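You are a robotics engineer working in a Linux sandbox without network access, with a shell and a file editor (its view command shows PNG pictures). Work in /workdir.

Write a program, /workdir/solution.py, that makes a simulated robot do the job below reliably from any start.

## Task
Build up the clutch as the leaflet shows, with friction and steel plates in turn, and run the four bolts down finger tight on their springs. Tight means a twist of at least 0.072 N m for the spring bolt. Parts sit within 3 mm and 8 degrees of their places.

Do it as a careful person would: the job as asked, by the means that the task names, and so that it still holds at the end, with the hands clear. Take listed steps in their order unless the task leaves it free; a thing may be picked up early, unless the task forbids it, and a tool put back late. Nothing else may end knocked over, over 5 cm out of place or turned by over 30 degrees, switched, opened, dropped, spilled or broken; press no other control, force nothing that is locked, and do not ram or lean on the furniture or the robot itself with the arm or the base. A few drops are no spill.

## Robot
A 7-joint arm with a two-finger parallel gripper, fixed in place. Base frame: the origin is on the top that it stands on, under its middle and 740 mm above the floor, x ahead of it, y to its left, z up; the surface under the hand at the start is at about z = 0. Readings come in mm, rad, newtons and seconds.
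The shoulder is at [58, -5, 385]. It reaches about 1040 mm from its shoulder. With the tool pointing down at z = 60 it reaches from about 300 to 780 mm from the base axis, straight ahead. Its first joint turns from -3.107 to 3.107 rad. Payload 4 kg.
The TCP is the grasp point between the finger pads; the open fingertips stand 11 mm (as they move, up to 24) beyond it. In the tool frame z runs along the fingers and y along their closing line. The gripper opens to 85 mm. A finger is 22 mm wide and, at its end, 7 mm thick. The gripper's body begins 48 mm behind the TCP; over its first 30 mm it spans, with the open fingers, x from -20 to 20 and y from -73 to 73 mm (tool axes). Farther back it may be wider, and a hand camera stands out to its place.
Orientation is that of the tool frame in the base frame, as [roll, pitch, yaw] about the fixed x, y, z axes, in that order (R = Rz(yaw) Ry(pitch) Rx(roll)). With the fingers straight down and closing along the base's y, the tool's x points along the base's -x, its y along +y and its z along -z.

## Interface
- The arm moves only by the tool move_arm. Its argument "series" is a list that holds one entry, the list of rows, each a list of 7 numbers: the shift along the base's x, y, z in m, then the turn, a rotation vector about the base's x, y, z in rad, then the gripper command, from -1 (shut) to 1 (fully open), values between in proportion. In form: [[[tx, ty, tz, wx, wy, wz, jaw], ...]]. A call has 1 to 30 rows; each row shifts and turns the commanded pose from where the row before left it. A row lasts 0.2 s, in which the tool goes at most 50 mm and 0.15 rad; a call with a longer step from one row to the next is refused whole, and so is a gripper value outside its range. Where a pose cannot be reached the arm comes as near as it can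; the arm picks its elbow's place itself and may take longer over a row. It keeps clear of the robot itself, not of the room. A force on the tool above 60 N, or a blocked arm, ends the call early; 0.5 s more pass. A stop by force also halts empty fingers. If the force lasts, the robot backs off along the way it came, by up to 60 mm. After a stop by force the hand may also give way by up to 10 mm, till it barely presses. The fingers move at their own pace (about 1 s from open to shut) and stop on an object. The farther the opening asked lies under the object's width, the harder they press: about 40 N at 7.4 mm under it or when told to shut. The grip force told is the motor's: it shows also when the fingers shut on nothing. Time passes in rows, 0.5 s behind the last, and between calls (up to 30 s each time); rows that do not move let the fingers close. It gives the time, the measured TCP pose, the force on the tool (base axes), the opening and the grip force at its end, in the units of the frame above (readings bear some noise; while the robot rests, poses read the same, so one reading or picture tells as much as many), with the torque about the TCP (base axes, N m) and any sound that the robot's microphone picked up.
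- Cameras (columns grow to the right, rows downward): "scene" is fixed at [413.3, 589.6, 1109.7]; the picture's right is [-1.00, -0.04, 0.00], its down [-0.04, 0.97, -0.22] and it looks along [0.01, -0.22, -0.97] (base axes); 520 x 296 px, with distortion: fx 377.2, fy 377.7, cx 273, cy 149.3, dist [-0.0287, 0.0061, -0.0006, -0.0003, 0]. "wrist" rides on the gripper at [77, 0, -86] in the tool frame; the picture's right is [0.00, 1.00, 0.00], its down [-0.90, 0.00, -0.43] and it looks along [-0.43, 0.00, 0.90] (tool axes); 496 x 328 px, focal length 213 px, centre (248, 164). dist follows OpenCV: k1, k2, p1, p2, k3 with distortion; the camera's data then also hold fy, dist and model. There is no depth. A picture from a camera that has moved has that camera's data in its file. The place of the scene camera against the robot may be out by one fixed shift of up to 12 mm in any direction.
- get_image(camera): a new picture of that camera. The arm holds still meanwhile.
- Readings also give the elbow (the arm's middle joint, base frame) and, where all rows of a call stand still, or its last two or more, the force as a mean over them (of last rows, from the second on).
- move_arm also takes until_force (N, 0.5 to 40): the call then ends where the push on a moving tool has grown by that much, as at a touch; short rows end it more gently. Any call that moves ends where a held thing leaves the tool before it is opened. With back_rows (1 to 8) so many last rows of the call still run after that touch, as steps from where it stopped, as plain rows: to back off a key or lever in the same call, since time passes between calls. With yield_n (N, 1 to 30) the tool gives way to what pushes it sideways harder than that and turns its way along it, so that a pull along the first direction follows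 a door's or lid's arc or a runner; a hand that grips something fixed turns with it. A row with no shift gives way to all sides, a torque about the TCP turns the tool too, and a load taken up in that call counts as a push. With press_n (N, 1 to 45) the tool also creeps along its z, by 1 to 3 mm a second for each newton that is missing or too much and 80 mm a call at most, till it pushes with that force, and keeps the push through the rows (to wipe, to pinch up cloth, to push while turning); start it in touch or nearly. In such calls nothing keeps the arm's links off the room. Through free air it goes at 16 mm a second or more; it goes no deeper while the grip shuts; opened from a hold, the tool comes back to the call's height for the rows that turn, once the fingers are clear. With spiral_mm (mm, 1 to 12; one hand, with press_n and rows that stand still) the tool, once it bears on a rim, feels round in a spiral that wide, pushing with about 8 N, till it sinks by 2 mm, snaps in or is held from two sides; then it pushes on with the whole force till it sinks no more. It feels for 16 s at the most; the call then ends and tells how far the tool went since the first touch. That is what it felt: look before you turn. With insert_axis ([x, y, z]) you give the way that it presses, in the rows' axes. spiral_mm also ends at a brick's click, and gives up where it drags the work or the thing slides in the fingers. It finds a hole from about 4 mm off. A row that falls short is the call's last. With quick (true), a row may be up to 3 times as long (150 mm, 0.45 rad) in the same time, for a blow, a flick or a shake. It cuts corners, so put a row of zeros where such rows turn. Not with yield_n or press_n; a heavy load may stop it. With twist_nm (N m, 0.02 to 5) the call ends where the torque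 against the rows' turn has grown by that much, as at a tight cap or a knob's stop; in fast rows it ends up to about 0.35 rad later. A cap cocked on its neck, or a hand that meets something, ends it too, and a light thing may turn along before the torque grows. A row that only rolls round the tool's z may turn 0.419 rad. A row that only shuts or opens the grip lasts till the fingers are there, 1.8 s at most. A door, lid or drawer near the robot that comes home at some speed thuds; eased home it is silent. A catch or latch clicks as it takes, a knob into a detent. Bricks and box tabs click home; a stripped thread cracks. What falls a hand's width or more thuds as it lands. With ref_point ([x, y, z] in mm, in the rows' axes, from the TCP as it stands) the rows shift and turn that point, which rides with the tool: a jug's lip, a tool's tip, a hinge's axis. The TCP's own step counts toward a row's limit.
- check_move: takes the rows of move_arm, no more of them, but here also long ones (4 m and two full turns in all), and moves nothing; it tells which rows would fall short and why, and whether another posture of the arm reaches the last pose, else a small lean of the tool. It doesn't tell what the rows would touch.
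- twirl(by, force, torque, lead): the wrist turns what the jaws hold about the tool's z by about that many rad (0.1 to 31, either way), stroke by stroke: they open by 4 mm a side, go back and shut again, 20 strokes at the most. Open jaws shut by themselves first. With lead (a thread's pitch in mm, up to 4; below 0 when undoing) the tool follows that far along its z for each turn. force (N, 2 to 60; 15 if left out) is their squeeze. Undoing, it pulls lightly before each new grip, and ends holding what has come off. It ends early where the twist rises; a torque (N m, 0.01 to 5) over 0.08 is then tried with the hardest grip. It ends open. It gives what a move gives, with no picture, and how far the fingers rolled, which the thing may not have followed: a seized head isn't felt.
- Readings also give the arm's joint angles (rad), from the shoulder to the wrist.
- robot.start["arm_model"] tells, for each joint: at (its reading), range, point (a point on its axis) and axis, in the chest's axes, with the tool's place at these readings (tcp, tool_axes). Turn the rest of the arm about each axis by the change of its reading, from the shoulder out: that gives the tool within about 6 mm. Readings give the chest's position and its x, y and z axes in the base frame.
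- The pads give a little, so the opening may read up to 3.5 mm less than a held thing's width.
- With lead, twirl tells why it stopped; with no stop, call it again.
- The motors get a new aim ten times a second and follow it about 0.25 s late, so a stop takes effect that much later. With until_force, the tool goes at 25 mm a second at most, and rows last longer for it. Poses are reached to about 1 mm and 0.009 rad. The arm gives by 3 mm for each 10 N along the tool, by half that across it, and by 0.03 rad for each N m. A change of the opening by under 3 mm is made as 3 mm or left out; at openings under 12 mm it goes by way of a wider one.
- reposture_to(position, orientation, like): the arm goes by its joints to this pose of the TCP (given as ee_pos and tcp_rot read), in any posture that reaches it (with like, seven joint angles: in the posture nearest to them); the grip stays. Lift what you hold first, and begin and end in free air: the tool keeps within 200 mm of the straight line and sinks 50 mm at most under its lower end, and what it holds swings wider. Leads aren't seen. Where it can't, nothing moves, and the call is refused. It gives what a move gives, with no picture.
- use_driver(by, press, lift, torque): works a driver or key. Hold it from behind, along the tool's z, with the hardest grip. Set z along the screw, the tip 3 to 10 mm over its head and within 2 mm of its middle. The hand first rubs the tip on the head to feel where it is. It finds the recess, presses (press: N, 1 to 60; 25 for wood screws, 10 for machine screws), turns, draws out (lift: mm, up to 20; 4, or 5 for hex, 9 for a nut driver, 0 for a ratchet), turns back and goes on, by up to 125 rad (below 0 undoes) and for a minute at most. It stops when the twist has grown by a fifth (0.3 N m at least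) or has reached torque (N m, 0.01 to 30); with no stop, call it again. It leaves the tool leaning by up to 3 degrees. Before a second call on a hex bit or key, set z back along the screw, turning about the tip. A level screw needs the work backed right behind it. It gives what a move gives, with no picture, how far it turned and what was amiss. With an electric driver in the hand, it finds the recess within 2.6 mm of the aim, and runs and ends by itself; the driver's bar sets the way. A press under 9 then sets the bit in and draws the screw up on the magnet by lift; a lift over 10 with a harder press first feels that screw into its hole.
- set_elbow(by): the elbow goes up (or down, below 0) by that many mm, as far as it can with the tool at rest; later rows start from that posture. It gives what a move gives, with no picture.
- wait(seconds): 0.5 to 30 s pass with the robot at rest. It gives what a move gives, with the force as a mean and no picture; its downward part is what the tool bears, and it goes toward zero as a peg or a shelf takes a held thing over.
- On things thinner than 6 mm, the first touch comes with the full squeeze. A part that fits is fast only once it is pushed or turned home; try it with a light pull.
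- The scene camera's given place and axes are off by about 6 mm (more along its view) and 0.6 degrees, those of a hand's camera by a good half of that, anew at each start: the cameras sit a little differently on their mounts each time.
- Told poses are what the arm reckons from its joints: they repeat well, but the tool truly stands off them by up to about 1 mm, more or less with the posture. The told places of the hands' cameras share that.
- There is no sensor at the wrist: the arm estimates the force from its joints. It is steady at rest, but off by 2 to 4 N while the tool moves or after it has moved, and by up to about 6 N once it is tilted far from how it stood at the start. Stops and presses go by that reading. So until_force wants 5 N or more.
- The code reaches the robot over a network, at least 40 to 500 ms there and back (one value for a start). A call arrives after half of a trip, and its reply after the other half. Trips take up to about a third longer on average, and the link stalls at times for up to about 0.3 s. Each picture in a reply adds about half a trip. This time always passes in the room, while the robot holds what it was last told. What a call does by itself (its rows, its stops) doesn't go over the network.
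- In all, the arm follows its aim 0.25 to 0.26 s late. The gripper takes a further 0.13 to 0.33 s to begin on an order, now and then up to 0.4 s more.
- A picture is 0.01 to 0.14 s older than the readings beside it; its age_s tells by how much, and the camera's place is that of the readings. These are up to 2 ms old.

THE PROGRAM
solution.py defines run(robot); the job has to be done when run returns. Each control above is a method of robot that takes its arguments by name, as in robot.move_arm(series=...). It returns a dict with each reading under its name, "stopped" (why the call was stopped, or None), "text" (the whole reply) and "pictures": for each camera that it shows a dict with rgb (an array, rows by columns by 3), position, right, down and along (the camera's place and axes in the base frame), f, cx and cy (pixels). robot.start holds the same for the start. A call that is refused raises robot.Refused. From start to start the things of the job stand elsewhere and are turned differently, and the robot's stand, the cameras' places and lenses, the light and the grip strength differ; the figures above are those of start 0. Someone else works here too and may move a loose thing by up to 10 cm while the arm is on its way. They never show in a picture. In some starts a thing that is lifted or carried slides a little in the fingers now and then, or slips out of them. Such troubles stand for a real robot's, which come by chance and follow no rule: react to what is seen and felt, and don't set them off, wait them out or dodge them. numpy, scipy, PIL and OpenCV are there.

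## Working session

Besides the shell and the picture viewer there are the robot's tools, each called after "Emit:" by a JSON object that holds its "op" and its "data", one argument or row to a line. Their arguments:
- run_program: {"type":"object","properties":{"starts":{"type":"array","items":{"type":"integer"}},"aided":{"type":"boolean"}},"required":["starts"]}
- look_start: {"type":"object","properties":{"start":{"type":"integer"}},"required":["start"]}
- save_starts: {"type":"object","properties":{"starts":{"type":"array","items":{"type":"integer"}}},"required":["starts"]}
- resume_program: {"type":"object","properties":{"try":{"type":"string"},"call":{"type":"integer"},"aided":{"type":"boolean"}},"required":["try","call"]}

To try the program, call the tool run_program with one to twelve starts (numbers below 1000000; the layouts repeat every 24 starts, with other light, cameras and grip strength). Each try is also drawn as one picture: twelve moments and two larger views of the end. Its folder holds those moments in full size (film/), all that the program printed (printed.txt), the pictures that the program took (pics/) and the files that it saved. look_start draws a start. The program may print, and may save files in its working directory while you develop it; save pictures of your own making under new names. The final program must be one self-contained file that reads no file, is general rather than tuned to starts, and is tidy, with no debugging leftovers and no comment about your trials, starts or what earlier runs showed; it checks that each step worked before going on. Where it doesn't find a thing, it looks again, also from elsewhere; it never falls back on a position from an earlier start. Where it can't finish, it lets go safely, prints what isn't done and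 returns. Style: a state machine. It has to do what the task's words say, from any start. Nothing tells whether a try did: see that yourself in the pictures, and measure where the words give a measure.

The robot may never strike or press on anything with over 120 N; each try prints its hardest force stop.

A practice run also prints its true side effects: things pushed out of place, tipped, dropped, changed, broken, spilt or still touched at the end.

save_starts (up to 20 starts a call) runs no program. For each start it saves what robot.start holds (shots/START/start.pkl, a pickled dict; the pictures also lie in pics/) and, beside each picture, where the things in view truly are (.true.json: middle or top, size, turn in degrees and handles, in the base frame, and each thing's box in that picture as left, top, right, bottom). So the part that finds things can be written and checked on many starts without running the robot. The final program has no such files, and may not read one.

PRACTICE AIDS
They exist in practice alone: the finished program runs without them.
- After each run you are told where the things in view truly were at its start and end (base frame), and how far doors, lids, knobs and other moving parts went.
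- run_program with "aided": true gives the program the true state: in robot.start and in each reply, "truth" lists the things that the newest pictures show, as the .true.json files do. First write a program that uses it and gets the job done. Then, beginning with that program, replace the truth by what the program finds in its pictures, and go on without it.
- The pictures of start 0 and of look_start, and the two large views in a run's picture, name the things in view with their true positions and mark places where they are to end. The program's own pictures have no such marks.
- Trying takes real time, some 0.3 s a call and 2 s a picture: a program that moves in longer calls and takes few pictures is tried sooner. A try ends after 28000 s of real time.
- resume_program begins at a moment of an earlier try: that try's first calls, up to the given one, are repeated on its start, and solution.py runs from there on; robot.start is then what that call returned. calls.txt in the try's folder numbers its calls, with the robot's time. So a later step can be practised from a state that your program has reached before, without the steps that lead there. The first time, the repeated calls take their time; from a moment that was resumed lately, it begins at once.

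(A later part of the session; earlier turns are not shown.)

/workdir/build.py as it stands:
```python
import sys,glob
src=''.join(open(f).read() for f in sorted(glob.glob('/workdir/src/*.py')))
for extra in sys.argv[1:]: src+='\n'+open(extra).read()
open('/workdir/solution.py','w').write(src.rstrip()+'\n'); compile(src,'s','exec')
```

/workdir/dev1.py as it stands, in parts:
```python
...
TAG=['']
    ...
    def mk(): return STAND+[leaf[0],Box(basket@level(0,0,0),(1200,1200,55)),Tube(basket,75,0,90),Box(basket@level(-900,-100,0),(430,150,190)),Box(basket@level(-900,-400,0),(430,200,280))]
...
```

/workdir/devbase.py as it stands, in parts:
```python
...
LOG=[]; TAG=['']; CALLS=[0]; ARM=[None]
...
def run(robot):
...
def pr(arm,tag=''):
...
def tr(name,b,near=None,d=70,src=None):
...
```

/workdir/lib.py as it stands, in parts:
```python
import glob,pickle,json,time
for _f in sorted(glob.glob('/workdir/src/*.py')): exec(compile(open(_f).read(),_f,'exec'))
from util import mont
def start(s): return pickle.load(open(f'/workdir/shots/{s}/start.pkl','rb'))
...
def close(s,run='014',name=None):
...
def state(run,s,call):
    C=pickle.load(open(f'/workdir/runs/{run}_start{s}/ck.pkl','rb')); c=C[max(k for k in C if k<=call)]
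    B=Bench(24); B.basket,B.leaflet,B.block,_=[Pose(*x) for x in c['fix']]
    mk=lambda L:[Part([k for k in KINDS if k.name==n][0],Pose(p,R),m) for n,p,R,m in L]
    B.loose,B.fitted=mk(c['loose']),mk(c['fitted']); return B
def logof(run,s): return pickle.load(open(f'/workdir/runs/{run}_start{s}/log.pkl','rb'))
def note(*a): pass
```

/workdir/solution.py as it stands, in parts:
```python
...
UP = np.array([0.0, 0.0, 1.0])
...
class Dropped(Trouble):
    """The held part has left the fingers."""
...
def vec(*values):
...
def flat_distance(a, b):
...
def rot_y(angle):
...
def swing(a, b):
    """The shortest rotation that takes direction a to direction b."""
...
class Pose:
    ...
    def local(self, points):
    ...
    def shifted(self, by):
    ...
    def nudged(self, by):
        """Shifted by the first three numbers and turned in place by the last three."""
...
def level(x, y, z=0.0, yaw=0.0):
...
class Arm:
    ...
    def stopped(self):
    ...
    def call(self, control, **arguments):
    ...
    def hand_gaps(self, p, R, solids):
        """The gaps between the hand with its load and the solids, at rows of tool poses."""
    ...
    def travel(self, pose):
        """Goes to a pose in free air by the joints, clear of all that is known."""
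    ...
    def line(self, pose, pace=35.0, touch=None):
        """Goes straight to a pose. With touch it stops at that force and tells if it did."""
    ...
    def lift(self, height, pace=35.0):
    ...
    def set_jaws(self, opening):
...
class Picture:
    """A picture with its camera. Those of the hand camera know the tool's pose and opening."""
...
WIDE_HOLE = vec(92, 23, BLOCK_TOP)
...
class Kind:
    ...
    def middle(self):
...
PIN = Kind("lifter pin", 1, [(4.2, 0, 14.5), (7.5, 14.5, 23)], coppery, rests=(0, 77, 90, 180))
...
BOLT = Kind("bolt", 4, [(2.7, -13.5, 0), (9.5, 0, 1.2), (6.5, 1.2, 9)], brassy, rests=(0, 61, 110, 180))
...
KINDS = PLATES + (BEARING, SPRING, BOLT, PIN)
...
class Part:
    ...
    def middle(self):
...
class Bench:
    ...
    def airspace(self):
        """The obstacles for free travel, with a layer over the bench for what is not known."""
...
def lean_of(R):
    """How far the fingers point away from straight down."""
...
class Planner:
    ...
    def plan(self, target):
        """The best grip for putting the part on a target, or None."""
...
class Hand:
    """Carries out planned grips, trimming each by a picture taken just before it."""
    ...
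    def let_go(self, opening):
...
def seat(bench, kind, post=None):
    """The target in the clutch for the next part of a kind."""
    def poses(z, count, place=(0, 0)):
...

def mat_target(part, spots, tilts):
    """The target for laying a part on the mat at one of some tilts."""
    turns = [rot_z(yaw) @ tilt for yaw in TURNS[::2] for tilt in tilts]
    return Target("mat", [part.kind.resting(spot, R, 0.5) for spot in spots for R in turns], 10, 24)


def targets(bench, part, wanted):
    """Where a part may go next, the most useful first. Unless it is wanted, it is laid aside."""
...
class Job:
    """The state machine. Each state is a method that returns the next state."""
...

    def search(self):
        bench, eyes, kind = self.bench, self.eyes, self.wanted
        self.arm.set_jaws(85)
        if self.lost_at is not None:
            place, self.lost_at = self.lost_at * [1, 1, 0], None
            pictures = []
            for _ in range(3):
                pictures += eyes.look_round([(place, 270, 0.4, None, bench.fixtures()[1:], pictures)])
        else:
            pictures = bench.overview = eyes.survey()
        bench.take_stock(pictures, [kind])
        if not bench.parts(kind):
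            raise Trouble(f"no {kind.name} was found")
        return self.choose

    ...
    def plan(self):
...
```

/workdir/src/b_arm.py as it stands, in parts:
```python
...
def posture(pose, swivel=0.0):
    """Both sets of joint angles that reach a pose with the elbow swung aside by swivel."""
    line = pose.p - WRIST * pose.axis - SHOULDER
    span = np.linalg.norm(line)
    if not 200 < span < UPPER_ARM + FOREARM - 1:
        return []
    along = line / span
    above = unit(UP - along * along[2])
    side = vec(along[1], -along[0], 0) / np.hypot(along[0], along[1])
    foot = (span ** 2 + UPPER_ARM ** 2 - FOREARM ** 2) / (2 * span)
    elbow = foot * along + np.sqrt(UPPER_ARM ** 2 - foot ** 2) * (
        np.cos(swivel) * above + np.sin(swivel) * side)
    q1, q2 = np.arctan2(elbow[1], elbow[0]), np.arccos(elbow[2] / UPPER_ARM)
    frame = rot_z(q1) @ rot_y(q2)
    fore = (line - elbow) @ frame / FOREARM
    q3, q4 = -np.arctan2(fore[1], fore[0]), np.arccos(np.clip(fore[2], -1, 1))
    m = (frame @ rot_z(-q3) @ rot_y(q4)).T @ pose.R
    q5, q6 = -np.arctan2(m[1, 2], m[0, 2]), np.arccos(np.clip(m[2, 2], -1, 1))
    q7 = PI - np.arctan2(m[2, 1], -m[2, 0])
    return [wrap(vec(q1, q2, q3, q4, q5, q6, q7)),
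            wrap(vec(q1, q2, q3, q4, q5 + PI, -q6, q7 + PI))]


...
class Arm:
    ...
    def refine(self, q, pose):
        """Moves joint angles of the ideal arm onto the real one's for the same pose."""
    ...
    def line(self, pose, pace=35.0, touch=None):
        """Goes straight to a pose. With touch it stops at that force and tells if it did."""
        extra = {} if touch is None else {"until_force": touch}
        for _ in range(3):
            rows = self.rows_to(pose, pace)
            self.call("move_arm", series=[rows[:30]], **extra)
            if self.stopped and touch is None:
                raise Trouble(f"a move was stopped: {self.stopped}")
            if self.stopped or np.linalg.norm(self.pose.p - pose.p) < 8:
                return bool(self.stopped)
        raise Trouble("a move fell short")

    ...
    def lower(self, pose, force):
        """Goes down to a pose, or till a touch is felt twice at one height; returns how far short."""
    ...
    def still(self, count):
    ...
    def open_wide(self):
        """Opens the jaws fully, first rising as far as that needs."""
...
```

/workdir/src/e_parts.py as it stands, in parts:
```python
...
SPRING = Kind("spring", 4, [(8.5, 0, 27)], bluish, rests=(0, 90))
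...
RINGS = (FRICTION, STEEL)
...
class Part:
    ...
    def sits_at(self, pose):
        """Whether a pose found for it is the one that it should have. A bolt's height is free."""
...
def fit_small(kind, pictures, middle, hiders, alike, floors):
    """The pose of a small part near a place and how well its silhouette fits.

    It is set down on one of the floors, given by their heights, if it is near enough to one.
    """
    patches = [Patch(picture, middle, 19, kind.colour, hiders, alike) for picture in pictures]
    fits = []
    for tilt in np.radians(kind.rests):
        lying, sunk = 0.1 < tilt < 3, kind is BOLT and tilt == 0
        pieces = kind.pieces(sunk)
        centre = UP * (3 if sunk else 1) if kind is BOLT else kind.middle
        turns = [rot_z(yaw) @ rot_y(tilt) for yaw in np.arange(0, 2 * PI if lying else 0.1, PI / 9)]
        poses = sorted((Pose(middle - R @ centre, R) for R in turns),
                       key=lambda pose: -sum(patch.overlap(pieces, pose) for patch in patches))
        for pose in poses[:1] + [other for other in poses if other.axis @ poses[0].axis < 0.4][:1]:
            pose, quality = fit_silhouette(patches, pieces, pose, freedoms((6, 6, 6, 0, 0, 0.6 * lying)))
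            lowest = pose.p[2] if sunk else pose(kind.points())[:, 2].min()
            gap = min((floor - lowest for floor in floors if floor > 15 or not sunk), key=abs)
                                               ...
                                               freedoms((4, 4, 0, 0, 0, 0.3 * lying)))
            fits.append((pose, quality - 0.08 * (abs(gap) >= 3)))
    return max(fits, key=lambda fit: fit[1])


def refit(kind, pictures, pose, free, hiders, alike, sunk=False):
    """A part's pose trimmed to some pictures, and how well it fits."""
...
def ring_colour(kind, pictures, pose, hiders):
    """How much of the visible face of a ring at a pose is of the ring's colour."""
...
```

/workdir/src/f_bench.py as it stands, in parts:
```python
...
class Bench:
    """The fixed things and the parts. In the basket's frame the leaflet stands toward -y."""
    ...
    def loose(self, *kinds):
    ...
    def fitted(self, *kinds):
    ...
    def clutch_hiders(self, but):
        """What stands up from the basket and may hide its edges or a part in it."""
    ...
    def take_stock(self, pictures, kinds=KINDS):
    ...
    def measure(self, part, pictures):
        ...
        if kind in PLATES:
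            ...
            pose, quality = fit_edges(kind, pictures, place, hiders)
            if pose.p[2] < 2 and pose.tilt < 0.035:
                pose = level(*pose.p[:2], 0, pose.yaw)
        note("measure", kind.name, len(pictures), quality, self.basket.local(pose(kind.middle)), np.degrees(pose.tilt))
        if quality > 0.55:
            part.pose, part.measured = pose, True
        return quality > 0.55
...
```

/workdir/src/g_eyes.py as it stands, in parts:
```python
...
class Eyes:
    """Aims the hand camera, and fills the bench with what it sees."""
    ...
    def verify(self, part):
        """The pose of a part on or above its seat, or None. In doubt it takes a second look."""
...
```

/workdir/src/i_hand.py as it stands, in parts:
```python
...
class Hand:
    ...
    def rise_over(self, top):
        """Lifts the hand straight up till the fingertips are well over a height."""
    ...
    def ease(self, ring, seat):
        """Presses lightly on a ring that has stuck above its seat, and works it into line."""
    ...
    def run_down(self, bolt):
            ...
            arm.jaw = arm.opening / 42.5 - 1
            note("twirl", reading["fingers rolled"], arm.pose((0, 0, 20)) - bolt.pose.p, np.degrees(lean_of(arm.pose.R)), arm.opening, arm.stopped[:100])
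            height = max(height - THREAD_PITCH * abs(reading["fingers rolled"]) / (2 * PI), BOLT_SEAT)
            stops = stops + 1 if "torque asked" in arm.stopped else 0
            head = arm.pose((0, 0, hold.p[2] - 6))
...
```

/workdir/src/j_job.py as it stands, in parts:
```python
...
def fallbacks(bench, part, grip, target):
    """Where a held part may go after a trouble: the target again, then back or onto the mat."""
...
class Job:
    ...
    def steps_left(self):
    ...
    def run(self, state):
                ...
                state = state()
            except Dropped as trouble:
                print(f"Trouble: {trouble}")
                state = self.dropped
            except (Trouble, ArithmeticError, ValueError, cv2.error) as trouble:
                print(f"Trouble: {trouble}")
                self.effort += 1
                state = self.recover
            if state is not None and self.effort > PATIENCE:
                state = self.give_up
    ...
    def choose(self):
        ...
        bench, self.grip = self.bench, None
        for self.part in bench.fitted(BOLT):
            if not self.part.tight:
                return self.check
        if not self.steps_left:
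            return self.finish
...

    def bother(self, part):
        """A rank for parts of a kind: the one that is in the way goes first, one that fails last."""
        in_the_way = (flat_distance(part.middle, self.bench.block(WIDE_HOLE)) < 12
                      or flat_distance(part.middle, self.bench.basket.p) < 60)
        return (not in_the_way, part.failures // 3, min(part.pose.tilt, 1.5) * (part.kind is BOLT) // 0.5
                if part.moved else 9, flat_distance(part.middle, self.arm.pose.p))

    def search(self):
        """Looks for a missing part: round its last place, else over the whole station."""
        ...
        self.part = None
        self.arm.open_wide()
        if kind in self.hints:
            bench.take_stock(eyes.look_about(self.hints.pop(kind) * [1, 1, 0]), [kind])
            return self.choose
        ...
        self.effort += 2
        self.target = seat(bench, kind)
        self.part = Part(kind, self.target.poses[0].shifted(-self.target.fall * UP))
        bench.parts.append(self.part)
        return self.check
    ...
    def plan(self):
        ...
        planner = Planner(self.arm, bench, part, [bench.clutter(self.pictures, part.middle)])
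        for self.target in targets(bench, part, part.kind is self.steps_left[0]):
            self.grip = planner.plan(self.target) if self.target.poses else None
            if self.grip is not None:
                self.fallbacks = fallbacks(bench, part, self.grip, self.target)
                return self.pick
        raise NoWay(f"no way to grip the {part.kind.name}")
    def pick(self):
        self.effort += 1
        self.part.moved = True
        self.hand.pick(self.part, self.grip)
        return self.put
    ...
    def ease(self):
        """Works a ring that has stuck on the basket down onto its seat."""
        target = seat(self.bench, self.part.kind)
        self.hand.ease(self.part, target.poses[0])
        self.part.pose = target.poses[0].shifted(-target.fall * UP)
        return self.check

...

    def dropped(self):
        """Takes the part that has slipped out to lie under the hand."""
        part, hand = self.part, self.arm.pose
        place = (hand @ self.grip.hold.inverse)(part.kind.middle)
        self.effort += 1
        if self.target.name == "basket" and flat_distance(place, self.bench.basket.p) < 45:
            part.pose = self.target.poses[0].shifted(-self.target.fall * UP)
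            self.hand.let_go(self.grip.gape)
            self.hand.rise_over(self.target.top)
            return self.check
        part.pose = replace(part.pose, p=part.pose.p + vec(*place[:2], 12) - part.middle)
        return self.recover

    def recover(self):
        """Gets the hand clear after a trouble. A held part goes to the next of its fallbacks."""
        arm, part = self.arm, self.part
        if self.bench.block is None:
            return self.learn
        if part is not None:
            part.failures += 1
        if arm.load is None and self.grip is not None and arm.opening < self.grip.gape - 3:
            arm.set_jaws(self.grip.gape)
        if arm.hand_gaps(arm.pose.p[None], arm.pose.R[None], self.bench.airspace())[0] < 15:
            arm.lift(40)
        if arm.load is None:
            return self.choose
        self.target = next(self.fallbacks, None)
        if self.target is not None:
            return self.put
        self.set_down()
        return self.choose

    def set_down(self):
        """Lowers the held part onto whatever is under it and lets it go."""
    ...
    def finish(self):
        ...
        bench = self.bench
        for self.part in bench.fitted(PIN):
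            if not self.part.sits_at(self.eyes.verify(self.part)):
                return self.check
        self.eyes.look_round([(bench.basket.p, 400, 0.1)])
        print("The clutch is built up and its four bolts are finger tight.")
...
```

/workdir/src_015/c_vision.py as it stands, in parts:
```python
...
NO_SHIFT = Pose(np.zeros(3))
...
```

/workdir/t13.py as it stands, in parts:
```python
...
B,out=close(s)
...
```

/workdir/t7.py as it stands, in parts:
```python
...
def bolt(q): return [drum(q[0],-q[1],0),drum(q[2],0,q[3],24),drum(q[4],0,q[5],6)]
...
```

```bash
cd /workdir && cat > sub.py <<'E'
def sub(f,a,b,n=1):
    f='/workdir/src/'+f+'.py' if '/' not in f else f
    s=open(f).read(); assert s.count(a)>=1,(f,a); s=s.replace(a,b) if n==0 else s.replace(a,b,n); open(f,'w').write(s)
def between(f,a,b,new):
    f='/workdir/src/'+f+'.py' if '/' not in f else f
    s=open(f).read(); i=s.index(a); j=s.index(b,i) if b else len(s); open(f,'w').write(s[:i]+new+s[j:])
E
python - <<'E'
from sub import *
f='j_job'
sub(f,'''def mat_target(''','''def seat_pose(bench, kind):
    target = seat(bench, kind)
    return target.poses[0].shifted(-target.fall * UP)


def mat_target(''')
between(f,'        for self.part in bench.fitted(BOLT):','        if not self.steps_left:','''        for bolt in bench.fitted(BOLT):
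            if not bolt.tight:
                self.part = bolt
                return self.check
''')
between(f,'    def bother(self','    def search(self','''    def bother(self, part):
        """A rank for parts of a kind: one that is in the way goes first, one that fails last."""
        in_the_way = (flat_distance(part.middle, self.bench.block(WIDE_HOLE)) < 12
                      or flat_distance(part.middle, self.bench.basket.p) < 60)
        return (not in_the_way, part.failures // 3, part is not self.part,
                flat_distance(part.middle, self.arm.pose.p))

''')
sub(f,'''        self.target = seat(bench, kind)
        self.part = Part(kind, self.target.poses[0].shifted(-self.target.fall * UP))
''','''        self.part = Part(kind, seat_pose(bench, kind))
''')
sub(f,'''        self.part.moved = True
''','')
sub(f,'''        for self.target in targets(bench, part, part.kind is self.steps_left[0]):
            self.grip = planner.plan(self.target) if self.target.poses else None
            if self.grip is not None:
                self.fallbacks = fallbacks(bench, part, self.grip, self.target)
''','''        for target in targets(bench, part, part.kind is self.steps_left[0]):
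            grip = planner.plan(target) if target.poses else None
            if grip is not None:
                self.grip, self.target, self.fallbacks = grip, target, fallbacks(bench, part, grip, target)
''')
sub(f,'''        self.arm.open_wide()
        pose, was_fitted = self.eyes.verify(part), part.fitted
''','''        if not part.fitted:
            part.pose = seat_pose(self.bench, part.kind)
        self.arm.open_wide()
        pose, was_fitted = self.eyes.verify(part), part.fitted
''')
sub(f,'''        target = seat(self.bench, self.part.kind)
        self.hand.ease(self.part, target.poses[0])
        self.part.pose = target.poses[0].shifted(-target.fall * UP)
''','''        self.hand.ease(self.part, seat_pose(self.bench, self.part.kind))
''')
between(f,'    def dropped(self','    def set_down(self','''    def dropped(self):
        """Takes a part that has slipped out to lie under the hand, or on its seat if that is near."""
        part = self.part
        place = (self.arm.pose @ self.grip.hold.inverse)(part.kind.middle)
        if self.target.name == "basket" and flat_distance(place, self.target.poses[0].p) < 40:
            part.pose = seat_pose(self.bench, part.kind)
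        else:
            part.pose = level(*place[:2], 12 - part.kind.middle[2])
        return self.recover

    def recover(self):
        """Gets the hand clear after a trouble. A held part goes to the next of its fallbacks."""
        arm, bench, part = self.arm, self.bench, self.part
        if bench.block is None:
            return self.learn
        if arm.load is None and self.grip is not None and arm.opening < self.grip.gape - 3:
            arm.set_jaws(self.grip.gape)
        if arm.hand_gaps(arm.pose.p[None], arm.pose.R[None], bench.airspace())[0] < 15:
            arm.lift(40)
        if part not in bench.loose():
            return self.choose
        part.failures += 1
        if arm.load is None:
            near = flat_distance(part.pose.p, seat_pose(bench, part.kind).p) < 8
            return self.check if near and part.kind is self.steps_left[0] else self.choose
        self.target = next(self.fallbacks, None)
        if self.target is not None:
            return self.put
        self.set_down()
        return self.choose

''')
sub(f,'''        for self.part in bench.fitted(PIN):
            if not self.part.sits_at(self.eyes.verify(self.part)):
                return self.check
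''','''        self.part, = bench.fitted(PIN)
        if not self.part.sits_at(self.eyes.verify(self.part)):
            return self.check
''')
between(f,'            except Dropped as trouble:','            if state is not None and','''            except (Trouble, ArithmeticError, ValueError, cv2.error) as trouble:
                print(f"Trouble: {trouble}")
                self.effort += 1
                state = self.dropped if isinstance(trouble, Dropped) else self.recover
''')
sub('f_bench','''            if pose.p[2] < 2 and pose.tilt < 0.035:
                pose = level(*pose.p[:2], 0, pose.yaw)
''','''            if pose.p[2] < 2 and pose.tilt < 0.035:
                pose = level(*pose.p[:2], 0, pose.yaw)
            if kind in RINGS and flat_distance(pose.p, self.basket.p) < 30:
                quality = min(quality, ring_colour(kind, pictures, pose, self.clutch_hiders(part)))
''')
sub('/workdir/lib.py','''    mk=lambda L:[Part([k for k in KINDS if k.name==n][0],Pose(p,R),m) for n,p,R,m in L]
    B.loose,B.fitted=mk(c['loose']),mk(c['fitted']); return B''','''    B.parts=[Part([k for k in KINDS if k.name==n][0],Pose(p,R),*m) for n,p,R,*m in c['parts']]; return B''')
E
cat > dev3.py <<'E'
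START=int(os.getcwd().split('start')[-1].split('_')[0]) if 'start' in os.getcwd() else -1
def _wrap(name):
    f=getattr(Job,name)
    def g(self):
        TAG[0]=(name,self.part.kind.name if self.part else '',len(self.bench.fitted())); t0=_time.time()
        if name=='choose': save(self)
        try: nxt=f(self)
        except Trouble as e:
            note('!!',name,TAG[0][1:],'tcp',self.bench.basket.local(self.arm.pose.p) if self.bench.basket else '','w',self.arm.opening,self.arm.stopped[:80]); raise
        except Exception: print('!!BUG',traceback.format_exc()); raise
        b=self.bench.basket; part=self.part
        if name=='learn':
            LOG[-1]['basket']=(b.p,b.R,self.eyes.mount.p,self.eyes.mount.R); LOG[-1]['more']=(self.bench.leaflet.p,self.bench.leaflet.R,self.bench.block.p,self.bench.block.R)
            saveov(self)
        if name in ('learn','search'): note(name,[(p.kind.name[:3],b.local(p.middle).round().astype(int).tolist()) for p in self.bench.loose() if name=='learn' or p.kind is self.steps_left[0]])
        if name=='inspect':
            note('=====',len(self.bench.fitted()),part.kind.name,b.local(part.middle),'tilt %.0f'%np.degrees(part.pose.tilt),len(self.pictures)); tr(part.kind.name,b,part.middle,20)
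        if name=='plan':
            grip=self.grip; note('plan',self.target.name,np.degrees(self.target.poses[0].tilt),'w',grip.pinch.width,grip.gape,'lean',np.degrees(lean_of(grip.start.R@grip.hold.R)),grip.hold.local(grip.pinch.frame.p),'t',_time.time()-t0)
        if name=='check':
            note('check',part.kind.name,part.fitted,part.tight,nxt.__name__)
            if not part.fitted: tr(part.kind.name,b,part.middle,25)
        return nxt
    g.__name__=name; setattr(Job,name,g)
for _n in 'learn choose search inspect plan pick put check ease tighten dropped recover finish give_up'.split(): _wrap(_n)
def saveov(job):
    pickle.dump([(p.rgb.astype(np.uint8),p.told.p,p.told.R,p.focal,p.centre,p.tool.p,p.tool.R,p.opening) for p in job.bench.overview],open('ov.pkl','wb'))
def save(job):
    b=job.bench
    CK[CALLS[0]]=dict(fix=[(x.p,x.R) for x in (b.basket,b.leaflet,b.block,job.eyes.mount)],mat=job.eyes.mat,parts=[(p.kind.name,p.pose.p,p.pose.R,p.measured,p.fitted,p.tight) for p in b.parts],jaw=job.arm.jaw,model=job.arm.robot.start,time=job.arm.reading['time'],hints={k.name:v for k,v in job.hints.items()})
    CK[CALLS[0]]['model']={k:v for k,v in job.arm.robot.start.items() if k in ('arm_model','chest position','chest axes','ee_pos','tcp_rot','grip_width')}
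    pickle.dump(CK,open('ck.pkl','wb')); pickle.dump(LOG,open('log.pkl','wb'))
CK={}
def restore(robot,run,call):
    d=f'/workdir/runs/{run}_start{START}'; c=pickle.load(open(d+'/ck.pkl','rb'))[call]
    robot.start=c['model']; job=Job(robot); b=job.bench; job.arm.call('wait',seconds=0.5); CALLS[0]+=call
    b.basket,b.leaflet,b.block,job.eyes.mount=[Pose(*x) for x in c['fix']]; job.eyes.mat=c['mat']; b.headroom=24; job.arm.jaw=c['jaw']
    K={k.name:k for k in KINDS}; b.parts=[Part(K[n],Pose(p,R),*m) for n,p,R,*m in c['parts']]; job.hints={K[k]:v for k,v in c['hints'].items()}
    b.overview=[Picture(dict(rgb=rgb,position=p,right=R[:,0],down=R[:,1],along=R[:,2],f=f[0],cx=cc[0],cy=cc[1]),job.eyes.mount,Pose(tp,tR),o,c['mat']) for rgb,p,R,f,cc,tp,tR,o in pickle.load(open(d+'/ov.pkl','rb'))]
    saveov(job); return job
RESUME=None
def body(robot):
    job=restore(robot,*RESUME) if RESUME else Job(robot); ARM[0]=job.arm; JOB.append(job)
    job.run(job.choose if RESUME else job.learn); note('end',len(job.bench.fitted()),'cpu',_time.process_time())
JOB=[]
E
cat > x1.py <<'E'
# injected experiments
if START in (4,10):
    _rd=Hand.run_down
    def rd(self,bolt):
        ok=_rd(self,bolt); arm=self.arm; n=len(self.bench.fitted(BOLT))
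        if ok and n>1:
            arm.lower(Pose(vec(*arm.pose.p[:2],BOLT_SEAT+3.5+24.2),arm.pose.R),7)
            for t in ((0.2,0.3),(0.3,0.5),(0.5,0.9))[n-2]:
                r=arm.call('twirl',by=4,force=15,torque=t,lead=1.0); arm.jaw=arm.opening/42.5-1; pr(arm,'ladder %.1f'%t)
                head=arm.pose((0,0,21)); arm.line(Pose(vec(*head[:2],117.7),swing(arm.pose.axis,-UP)@arm.pose.R),4,touch=12)
            self.rise_over(110)
        elif ok:
            arm.lower(Pose(vec(*arm.pose.p[:2],BOLT_SEAT+3.5+24.2),arm.pose.R),7); arm.set_jaws(0); pr(arm,'shut')
            for k in range(6):
                arm.call('move_arm',series=[[[0,0,0,0,0,-np.radians(1.5),-1]]+arm.still(2)]); pr(arm,'slow')
                if abs(arm.reading['moment'][2])>0.3: break
            arm.set_jaws(21); self.rise_over(110)
        return ok
    Hand.run_down=rd
if START in (12,):
    _put=Hand.put; DONE=set()
    def put(self,part,grip,target):
        n=len(self.bench.fitted())
        if target.name=='basket' and n<7 and n not in DONE:
            DONE.add(n); e=[(0,0,4),(0,0,8),(2.5,0,0),(0,0,15),(0,0,-12),(3,0,-6),(1,2,3)][n]; note('inject',e)
            target=replace(target,poses=[p.nudged(vec(e[0],e[1],0,0,0,np.radians(e[2]))) for p in target.poses])
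        return _put(self,part,grip,target)
    Hand.put=put
if START in (16,):
    _put=Hand.put; DONE=set()
    def put(self,part,grip,target):
        n=len(self.bench.fitted())
        if target.name=='basket' and n in (2,5,8,9,10) and n not in DONE:
            DONE.add(n); note('inject mat')
            self.arm.travel(Pose(mat_target(self.bench,part,[np.eye(3)]).poses[0].p+110*UP,self.arm.pose.R if n<9 else self.arm.pose.R@rot_y(0.4)))
            self.let_go(grip.gape+10); raise Dropped('injected')
        return _put(self,part,grip,target)
    Hand.put=put
E
python build.py devbase.py dev3.py x1.py && python -m pyflakes solution.py 2>&1 | head -20; cat t10.py | head -30; cat t11.py | head -30; cat t13.py | head -50
```

```text
python3.13: No module named pyflakes
from lib import *
import sys
NAME={'friction plate':FRICTION,'steel plate':STEEL,'clutch pressure plate':PRESSURE,'release bearing':BEARING}
for s in map(int,sys.argv[1:]):
    P,b,T=dataset(s); S=[p for p in P if p.log['tag'] in('top','cal','survey')]
    hid=[leaflet_solid(leaf(s)),Tube(b,62,0,67),Tube(b,33,0,86)]
    out=f'{s}'
    for name,kind in NAME.items():
        t0=time.time()
        f=spot_plates(kind,S,b.p,620) if kind in PLATES else spot_small(kind,S,hid,(4,10,18,24,33))
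        f=[x for x in f if clearance(hid,x[1][None],table=False)>0]
        sc=[x[0] for x in f]; pl=np.array([x[1] for x in f]); tt=[t['centre'] for t in T if t['name']==name]
        out+=' | '+kind.name[:2]
        for k in strongest(sc,pl,40 if kind in PLATES else 17,kind.count+1,.15):
            Q=sorted([p for p in S if p.sees(pl[k],hid)],key=lambda p:np.linalg.norm(p.camera.p-pl[k]))[:3]
            if not Q: continue
            pose,sh=fit_part(kind,Q,pl[k],hid)
            d=min(np.linalg.norm(pose(kind.middle)-c) for c in tt); out+=' %.2f,%.2f%s'%(sc[k],sh,'/%d'%d if d<12 else 'X')
    print(out)
from lib import *
import sys
_f=fit_small; _e=fit_edges; QQ=[0]
def fit_small_(*a): r=_f(*a); QQ[0]=r; return r
def fit_edges_(*a): r=_e(*a); QQ[0]=r; return r
import lib; lib.fit_small=fit_small_; lib.fit_edges=fit_edges_
for s in map(int,sys.argv[1:]):
    B,G=close(s); out=f'{s}'
    for kind,c,Q,t in G:
        out+=' | '+kind.name[:2]+(str(t['tilt']) if t else '?')
        for sel in ((0,1),(1,2)):
            part=Part(kind,Pose(c-kind.middle)); B.measure(part,[Q[i] for i in sel]); pose,q=QQ[0]
            e=pose(kind.middle)-(t['centre'] if t else c)
            bad=t and (np.hypot(*e[:2])>1.6 or abs(e[2])>1.5 or abs(np.degrees(pose.tilt)-t['tilt'])>6)
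            out+=' %.2f'%q+('(e%.1f,%.1f %d)'%(np.hypot(*e[:2]),e[2],np.degrees(pose.tilt)+.5) if bad else '' if t else '(%d)'%(np.degrees(pose.tilt)+.5))
    print(out)
exec(open('lib.py').read())
class Fake:
    class Refused(Exception): pass
def note(*a): pass
s=0
B,out=close(s)
r=Fake(); r.start=start(s); arm=Arm(r,B.airspace)
B.take_stock(B.overview)
for kind,c,Q,t in out:
    part=min(B.parts(kind),key=lambda p:flat_distance(p.middle,c)); B.measure(part,Q)
for kind in KINDS:
  for part in B.parts(kind)[:4]:
    t0=time.time(); planner=Planner(arm,B,part,[B.clutter(B.overview,part.middle)])
    for target in targets(B,part,True):
        grip=planner.plan(target)
        if grip: break
    if grip is None: print(kind.name,'none'); continue
    c,(goal,rise)=planner.best_goal(grip.pinch,grip.hold,target)
    print(kind.name,B.basket.local(part.middle).round(),round(np.degrees(part.pose.tilt)),target.name,round(np.degrees(goal.tilt)),'gape',grip.gape,'lean',np.degrees([lean_of(grip.start.R@grip.hold.R),lean_of(goal.R@grip.hold.R)]).round(),grip.hold.local(grip.pinch.frame.p).round(1),'rise %.1f t %.1f'%(rise,time.time()-t0))
```

```bash
cd /workdir && cat > mock.py <<'E'
# kinematic mock of the robot: tests the flow of the states and the planner on the parts seen at a start
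import sys
exec(open('lib.py').read())
VERB=len(sys.argv)>3
def note(*a): pass
class Fake:
    class Refused(Exception): pass
    def __init__(s,st): s.start=st; s.r={k:v for k,v in st.items() if k!='pictures'}; s.r['stopped']=None; s.w=0; s.n=0
    def setpose(s,P,like=None):
        q=s.job.arm.refine(vec(*(like if like is not None else s.r['joint angles'])),P); s.n+=1
        s.r=dict(s.r,ee_pos=P.p.tolist(),tcp_rot=Rotation.from_matrix(P.R).as_euler('xyz').tolist(),stopped=None); s.r['joint angles']=q.tolist(); return s.r
    def reposture_to(s,position,orientation,like): return s.setpose(Pose(vec(*position),Rotation.from_euler('xyz',orientation).as_matrix()),like)
    def move_arm(s,series,**k):
        P=s.job.arm.pose; assert len(series[0])<=30
        for r in series[0]: P=P.nudged(vec(*r[:6])*[1e3,1e3,1e3,1,1,1]); assert np.linalg.norm(r[:3])<.0501 and np.linalg.norm(r[3:6])<.15
        if k.get('until_force')==14: s.r=dict(s.r,stopped='force'); return s.r
        s.setpose(P); w=42.5*(r[6]+1); s.r['grip_width']=w if w>1 else s.job.grip.pinch.width; return s.r
    def twirl(s,**k): s.w+=1; s.r=dict(s.r,stopped='torque asked' if s.w%7 in (6,0) else None,grip_width=20); s.r['fingers rolled']=8; return s.r
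run_,s=sys.argv[1],int(sys.argv[2])
B,out=close(s,run_); B.take_stock(B.overview)
for kind,c,Q,t in out:
    if B.loose(kind): part=min(B.loose(kind),key=lambda p:flat_distance(p.middle,c)); B.measure(part,Q)
r=Fake(start(s)); job=r.job=Job(r); job.bench.__dict__.update(B.__dict__); B=job.bench
Eyes.snap=lambda self:B.overview[0]; Eyes.drift=lambda *a:NO_SHIFT
def refit(kind,pics,pose,*a): return pose,.9
def measure(self,part,pics): part.measured=True; return True
Bench.measure=measure; Bench.find_on_seat=lambda self,part,p:part.pose; Bench.clutter=lambda self,p,place,f=Bench.clutter:f(self,B.overview,place)
_plan=Job.plan
def plan(self):
    t0=time.time(); n=_plan(self); g=self.grip; print(self.part.kind.name[:3],round(np.degrees(self.part.pose.tilt)),'>',self.target.name[:3],'l%.0f'%np.degrees(lean_of(g.start.R@g.hold.R)),'%.0fs'%(time.time()-t0) if time.time()-t0>3 else '',end='| '); return n
Job.plan=plan
job.run(job.choose); print('calls',r.n)
E
timeout 500 python mock.py 014 0 2>&1 | tail -20 & (timeout 500 python t11.py 0 1 4 10 11 2>&1 | tail); wait
```

```text
0 | bo? 0.89(110) 0.90(110) | bo112 0.91 0.88 | bo? 0.88(110) 0.84(110) | bo112 0.88 0.90 | li0 0.88 0.86 | sp0 0.90 0.90 | re0 0.76 0.76
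1 | bo180 0.89 0.86(e3.5,-4.0 61) | bo107 0.80 0.83 | bo112 0.86 0.90 | bo113 0.84 0.88 | li0 0.85 0.82 | sp0 0.83 0.85 | re0 0.80 0.87
4 | bo112 0.91 0.84 | bo? 0.83(110) 0.82(110) | bo107 0.87 0.87 | bo? 0.84(110) 0.85(110) | li1 0.77 0.74 | sp0 0.79(e1.6,-0.5 0) 0.85 | re0 0.86 0.70(e2.0,-2.4 0)
10 | bo? 0.83(110) 0.82(110) | bo? 0.77(110) 0.85(110) | bo107 0.83 0.74(e1.6,0.1 110) | bo112 0.91 0.88 | li180 0.39(e5.5,-5.3 77) -0.08(e1.6,-11.7 0) | sp0 0.87 0.86 | re0 0.81 0.84
11 | bo112 0.87 0.84 | bo112 0.86 0.84 | bo? 0.16(61) 0.17(61) | bo? 0.82(110) 0.85(110) | li0 0.83 0.80 | sp0 0.86 0.86 | re0 0.83 0.87
pre 10 > mat l14 | fri 1 > bas l4 | ste 0 > bas l10 | fri 1 > bas l6 | ste 0 > bas l10 6s| fri 1 > bas l4 | ste 9 > bas l9 | fri 1 > bas l15 | pre 0 > bas l0 | rel 0 > bas l0 | lif 0 > bas l0 | spr 0 > bas l0 | spr 0 > bas l0 | spr 0 > bas l0 | spr 0 > bas l0 | bol 110 > mat l0 6s| bol 110 > mat l10 | bol 61 > blo l20 5s| bol 0 > bas l0 | bol 110 > mat l0 5s| bol 110 > mat l10 | bol 61 > blo l20 | bol 0 > bas l0 | bol 110 > mat l0 | bol 61 > blo l20 5s| bol 0 > bas l0 | bol 110 > mat l20 | bol 61 > blo l20 5s| bol 0 > bas l0 | The clutch is built up and its four bolts are finger tight.
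calls 576
```

```bash
cd /workdir && python - <<'E'
from sub import *
sub('e_parts','''            fits.append((pose, quality - 0.08 * (abs(gap) >= 3)))
    return max(fits, key=lambda fit: fit[1])
''','''            fits.append((pose, quality - 0.08 * (abs(gap) >= 3)))
    pose, quality = max(fits, key=lambda fit: fit[1])
    doubtful = any(other.axis @ pose.axis < 0.85 and score > quality - 0.05 for other, score in fits)
    return pose, 0.0 if doubtful and len(pictures) < 3 and kind is not SPRING else quality
''')
sub('e_parts','''    It is set down on one of the floors, given by their heights, if it is near enough to one.
''','''    It is set down on one of the floors, given by their heights, if it is near enough to one.
    Where two ways of lying fit about as well, two pictures are not taken to be enough.
''')
E
timeout 500 python t11.py 0 1 4 2>&1 | tail; python build.py devbase.py dev3.py x1.py
```

```text
0 | bo? 0.89(110) 0.90(110) | bo112 0.91 0.88 | bo? 0.88(110) 0.84(110) | bo112 0.88 0.90 | li0 0.88 0.86 | sp0 0.90 0.90 | re0 0.76 0.76
1 | bo180 0.89 0.00(e3.5,-4.0 61) | bo107 0.80 0.83 | bo112 0.86 0.90 | bo113 0.84 0.00 | li0 0.85 0.82 | sp0 0.83 0.85 | re0 0.80 0.87
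4 | bo112 0.91 0.84 | bo? 0.83(110) 0.82(110) | bo107 0.87 0.87 | bo? 0.84(110) 0.85(110) | li1 0.77 0.74 | sp0 0.79(e1.6,-0.5 0) 0.85 | re0 0.86 0.70(e2.0,-2.4 0)
```

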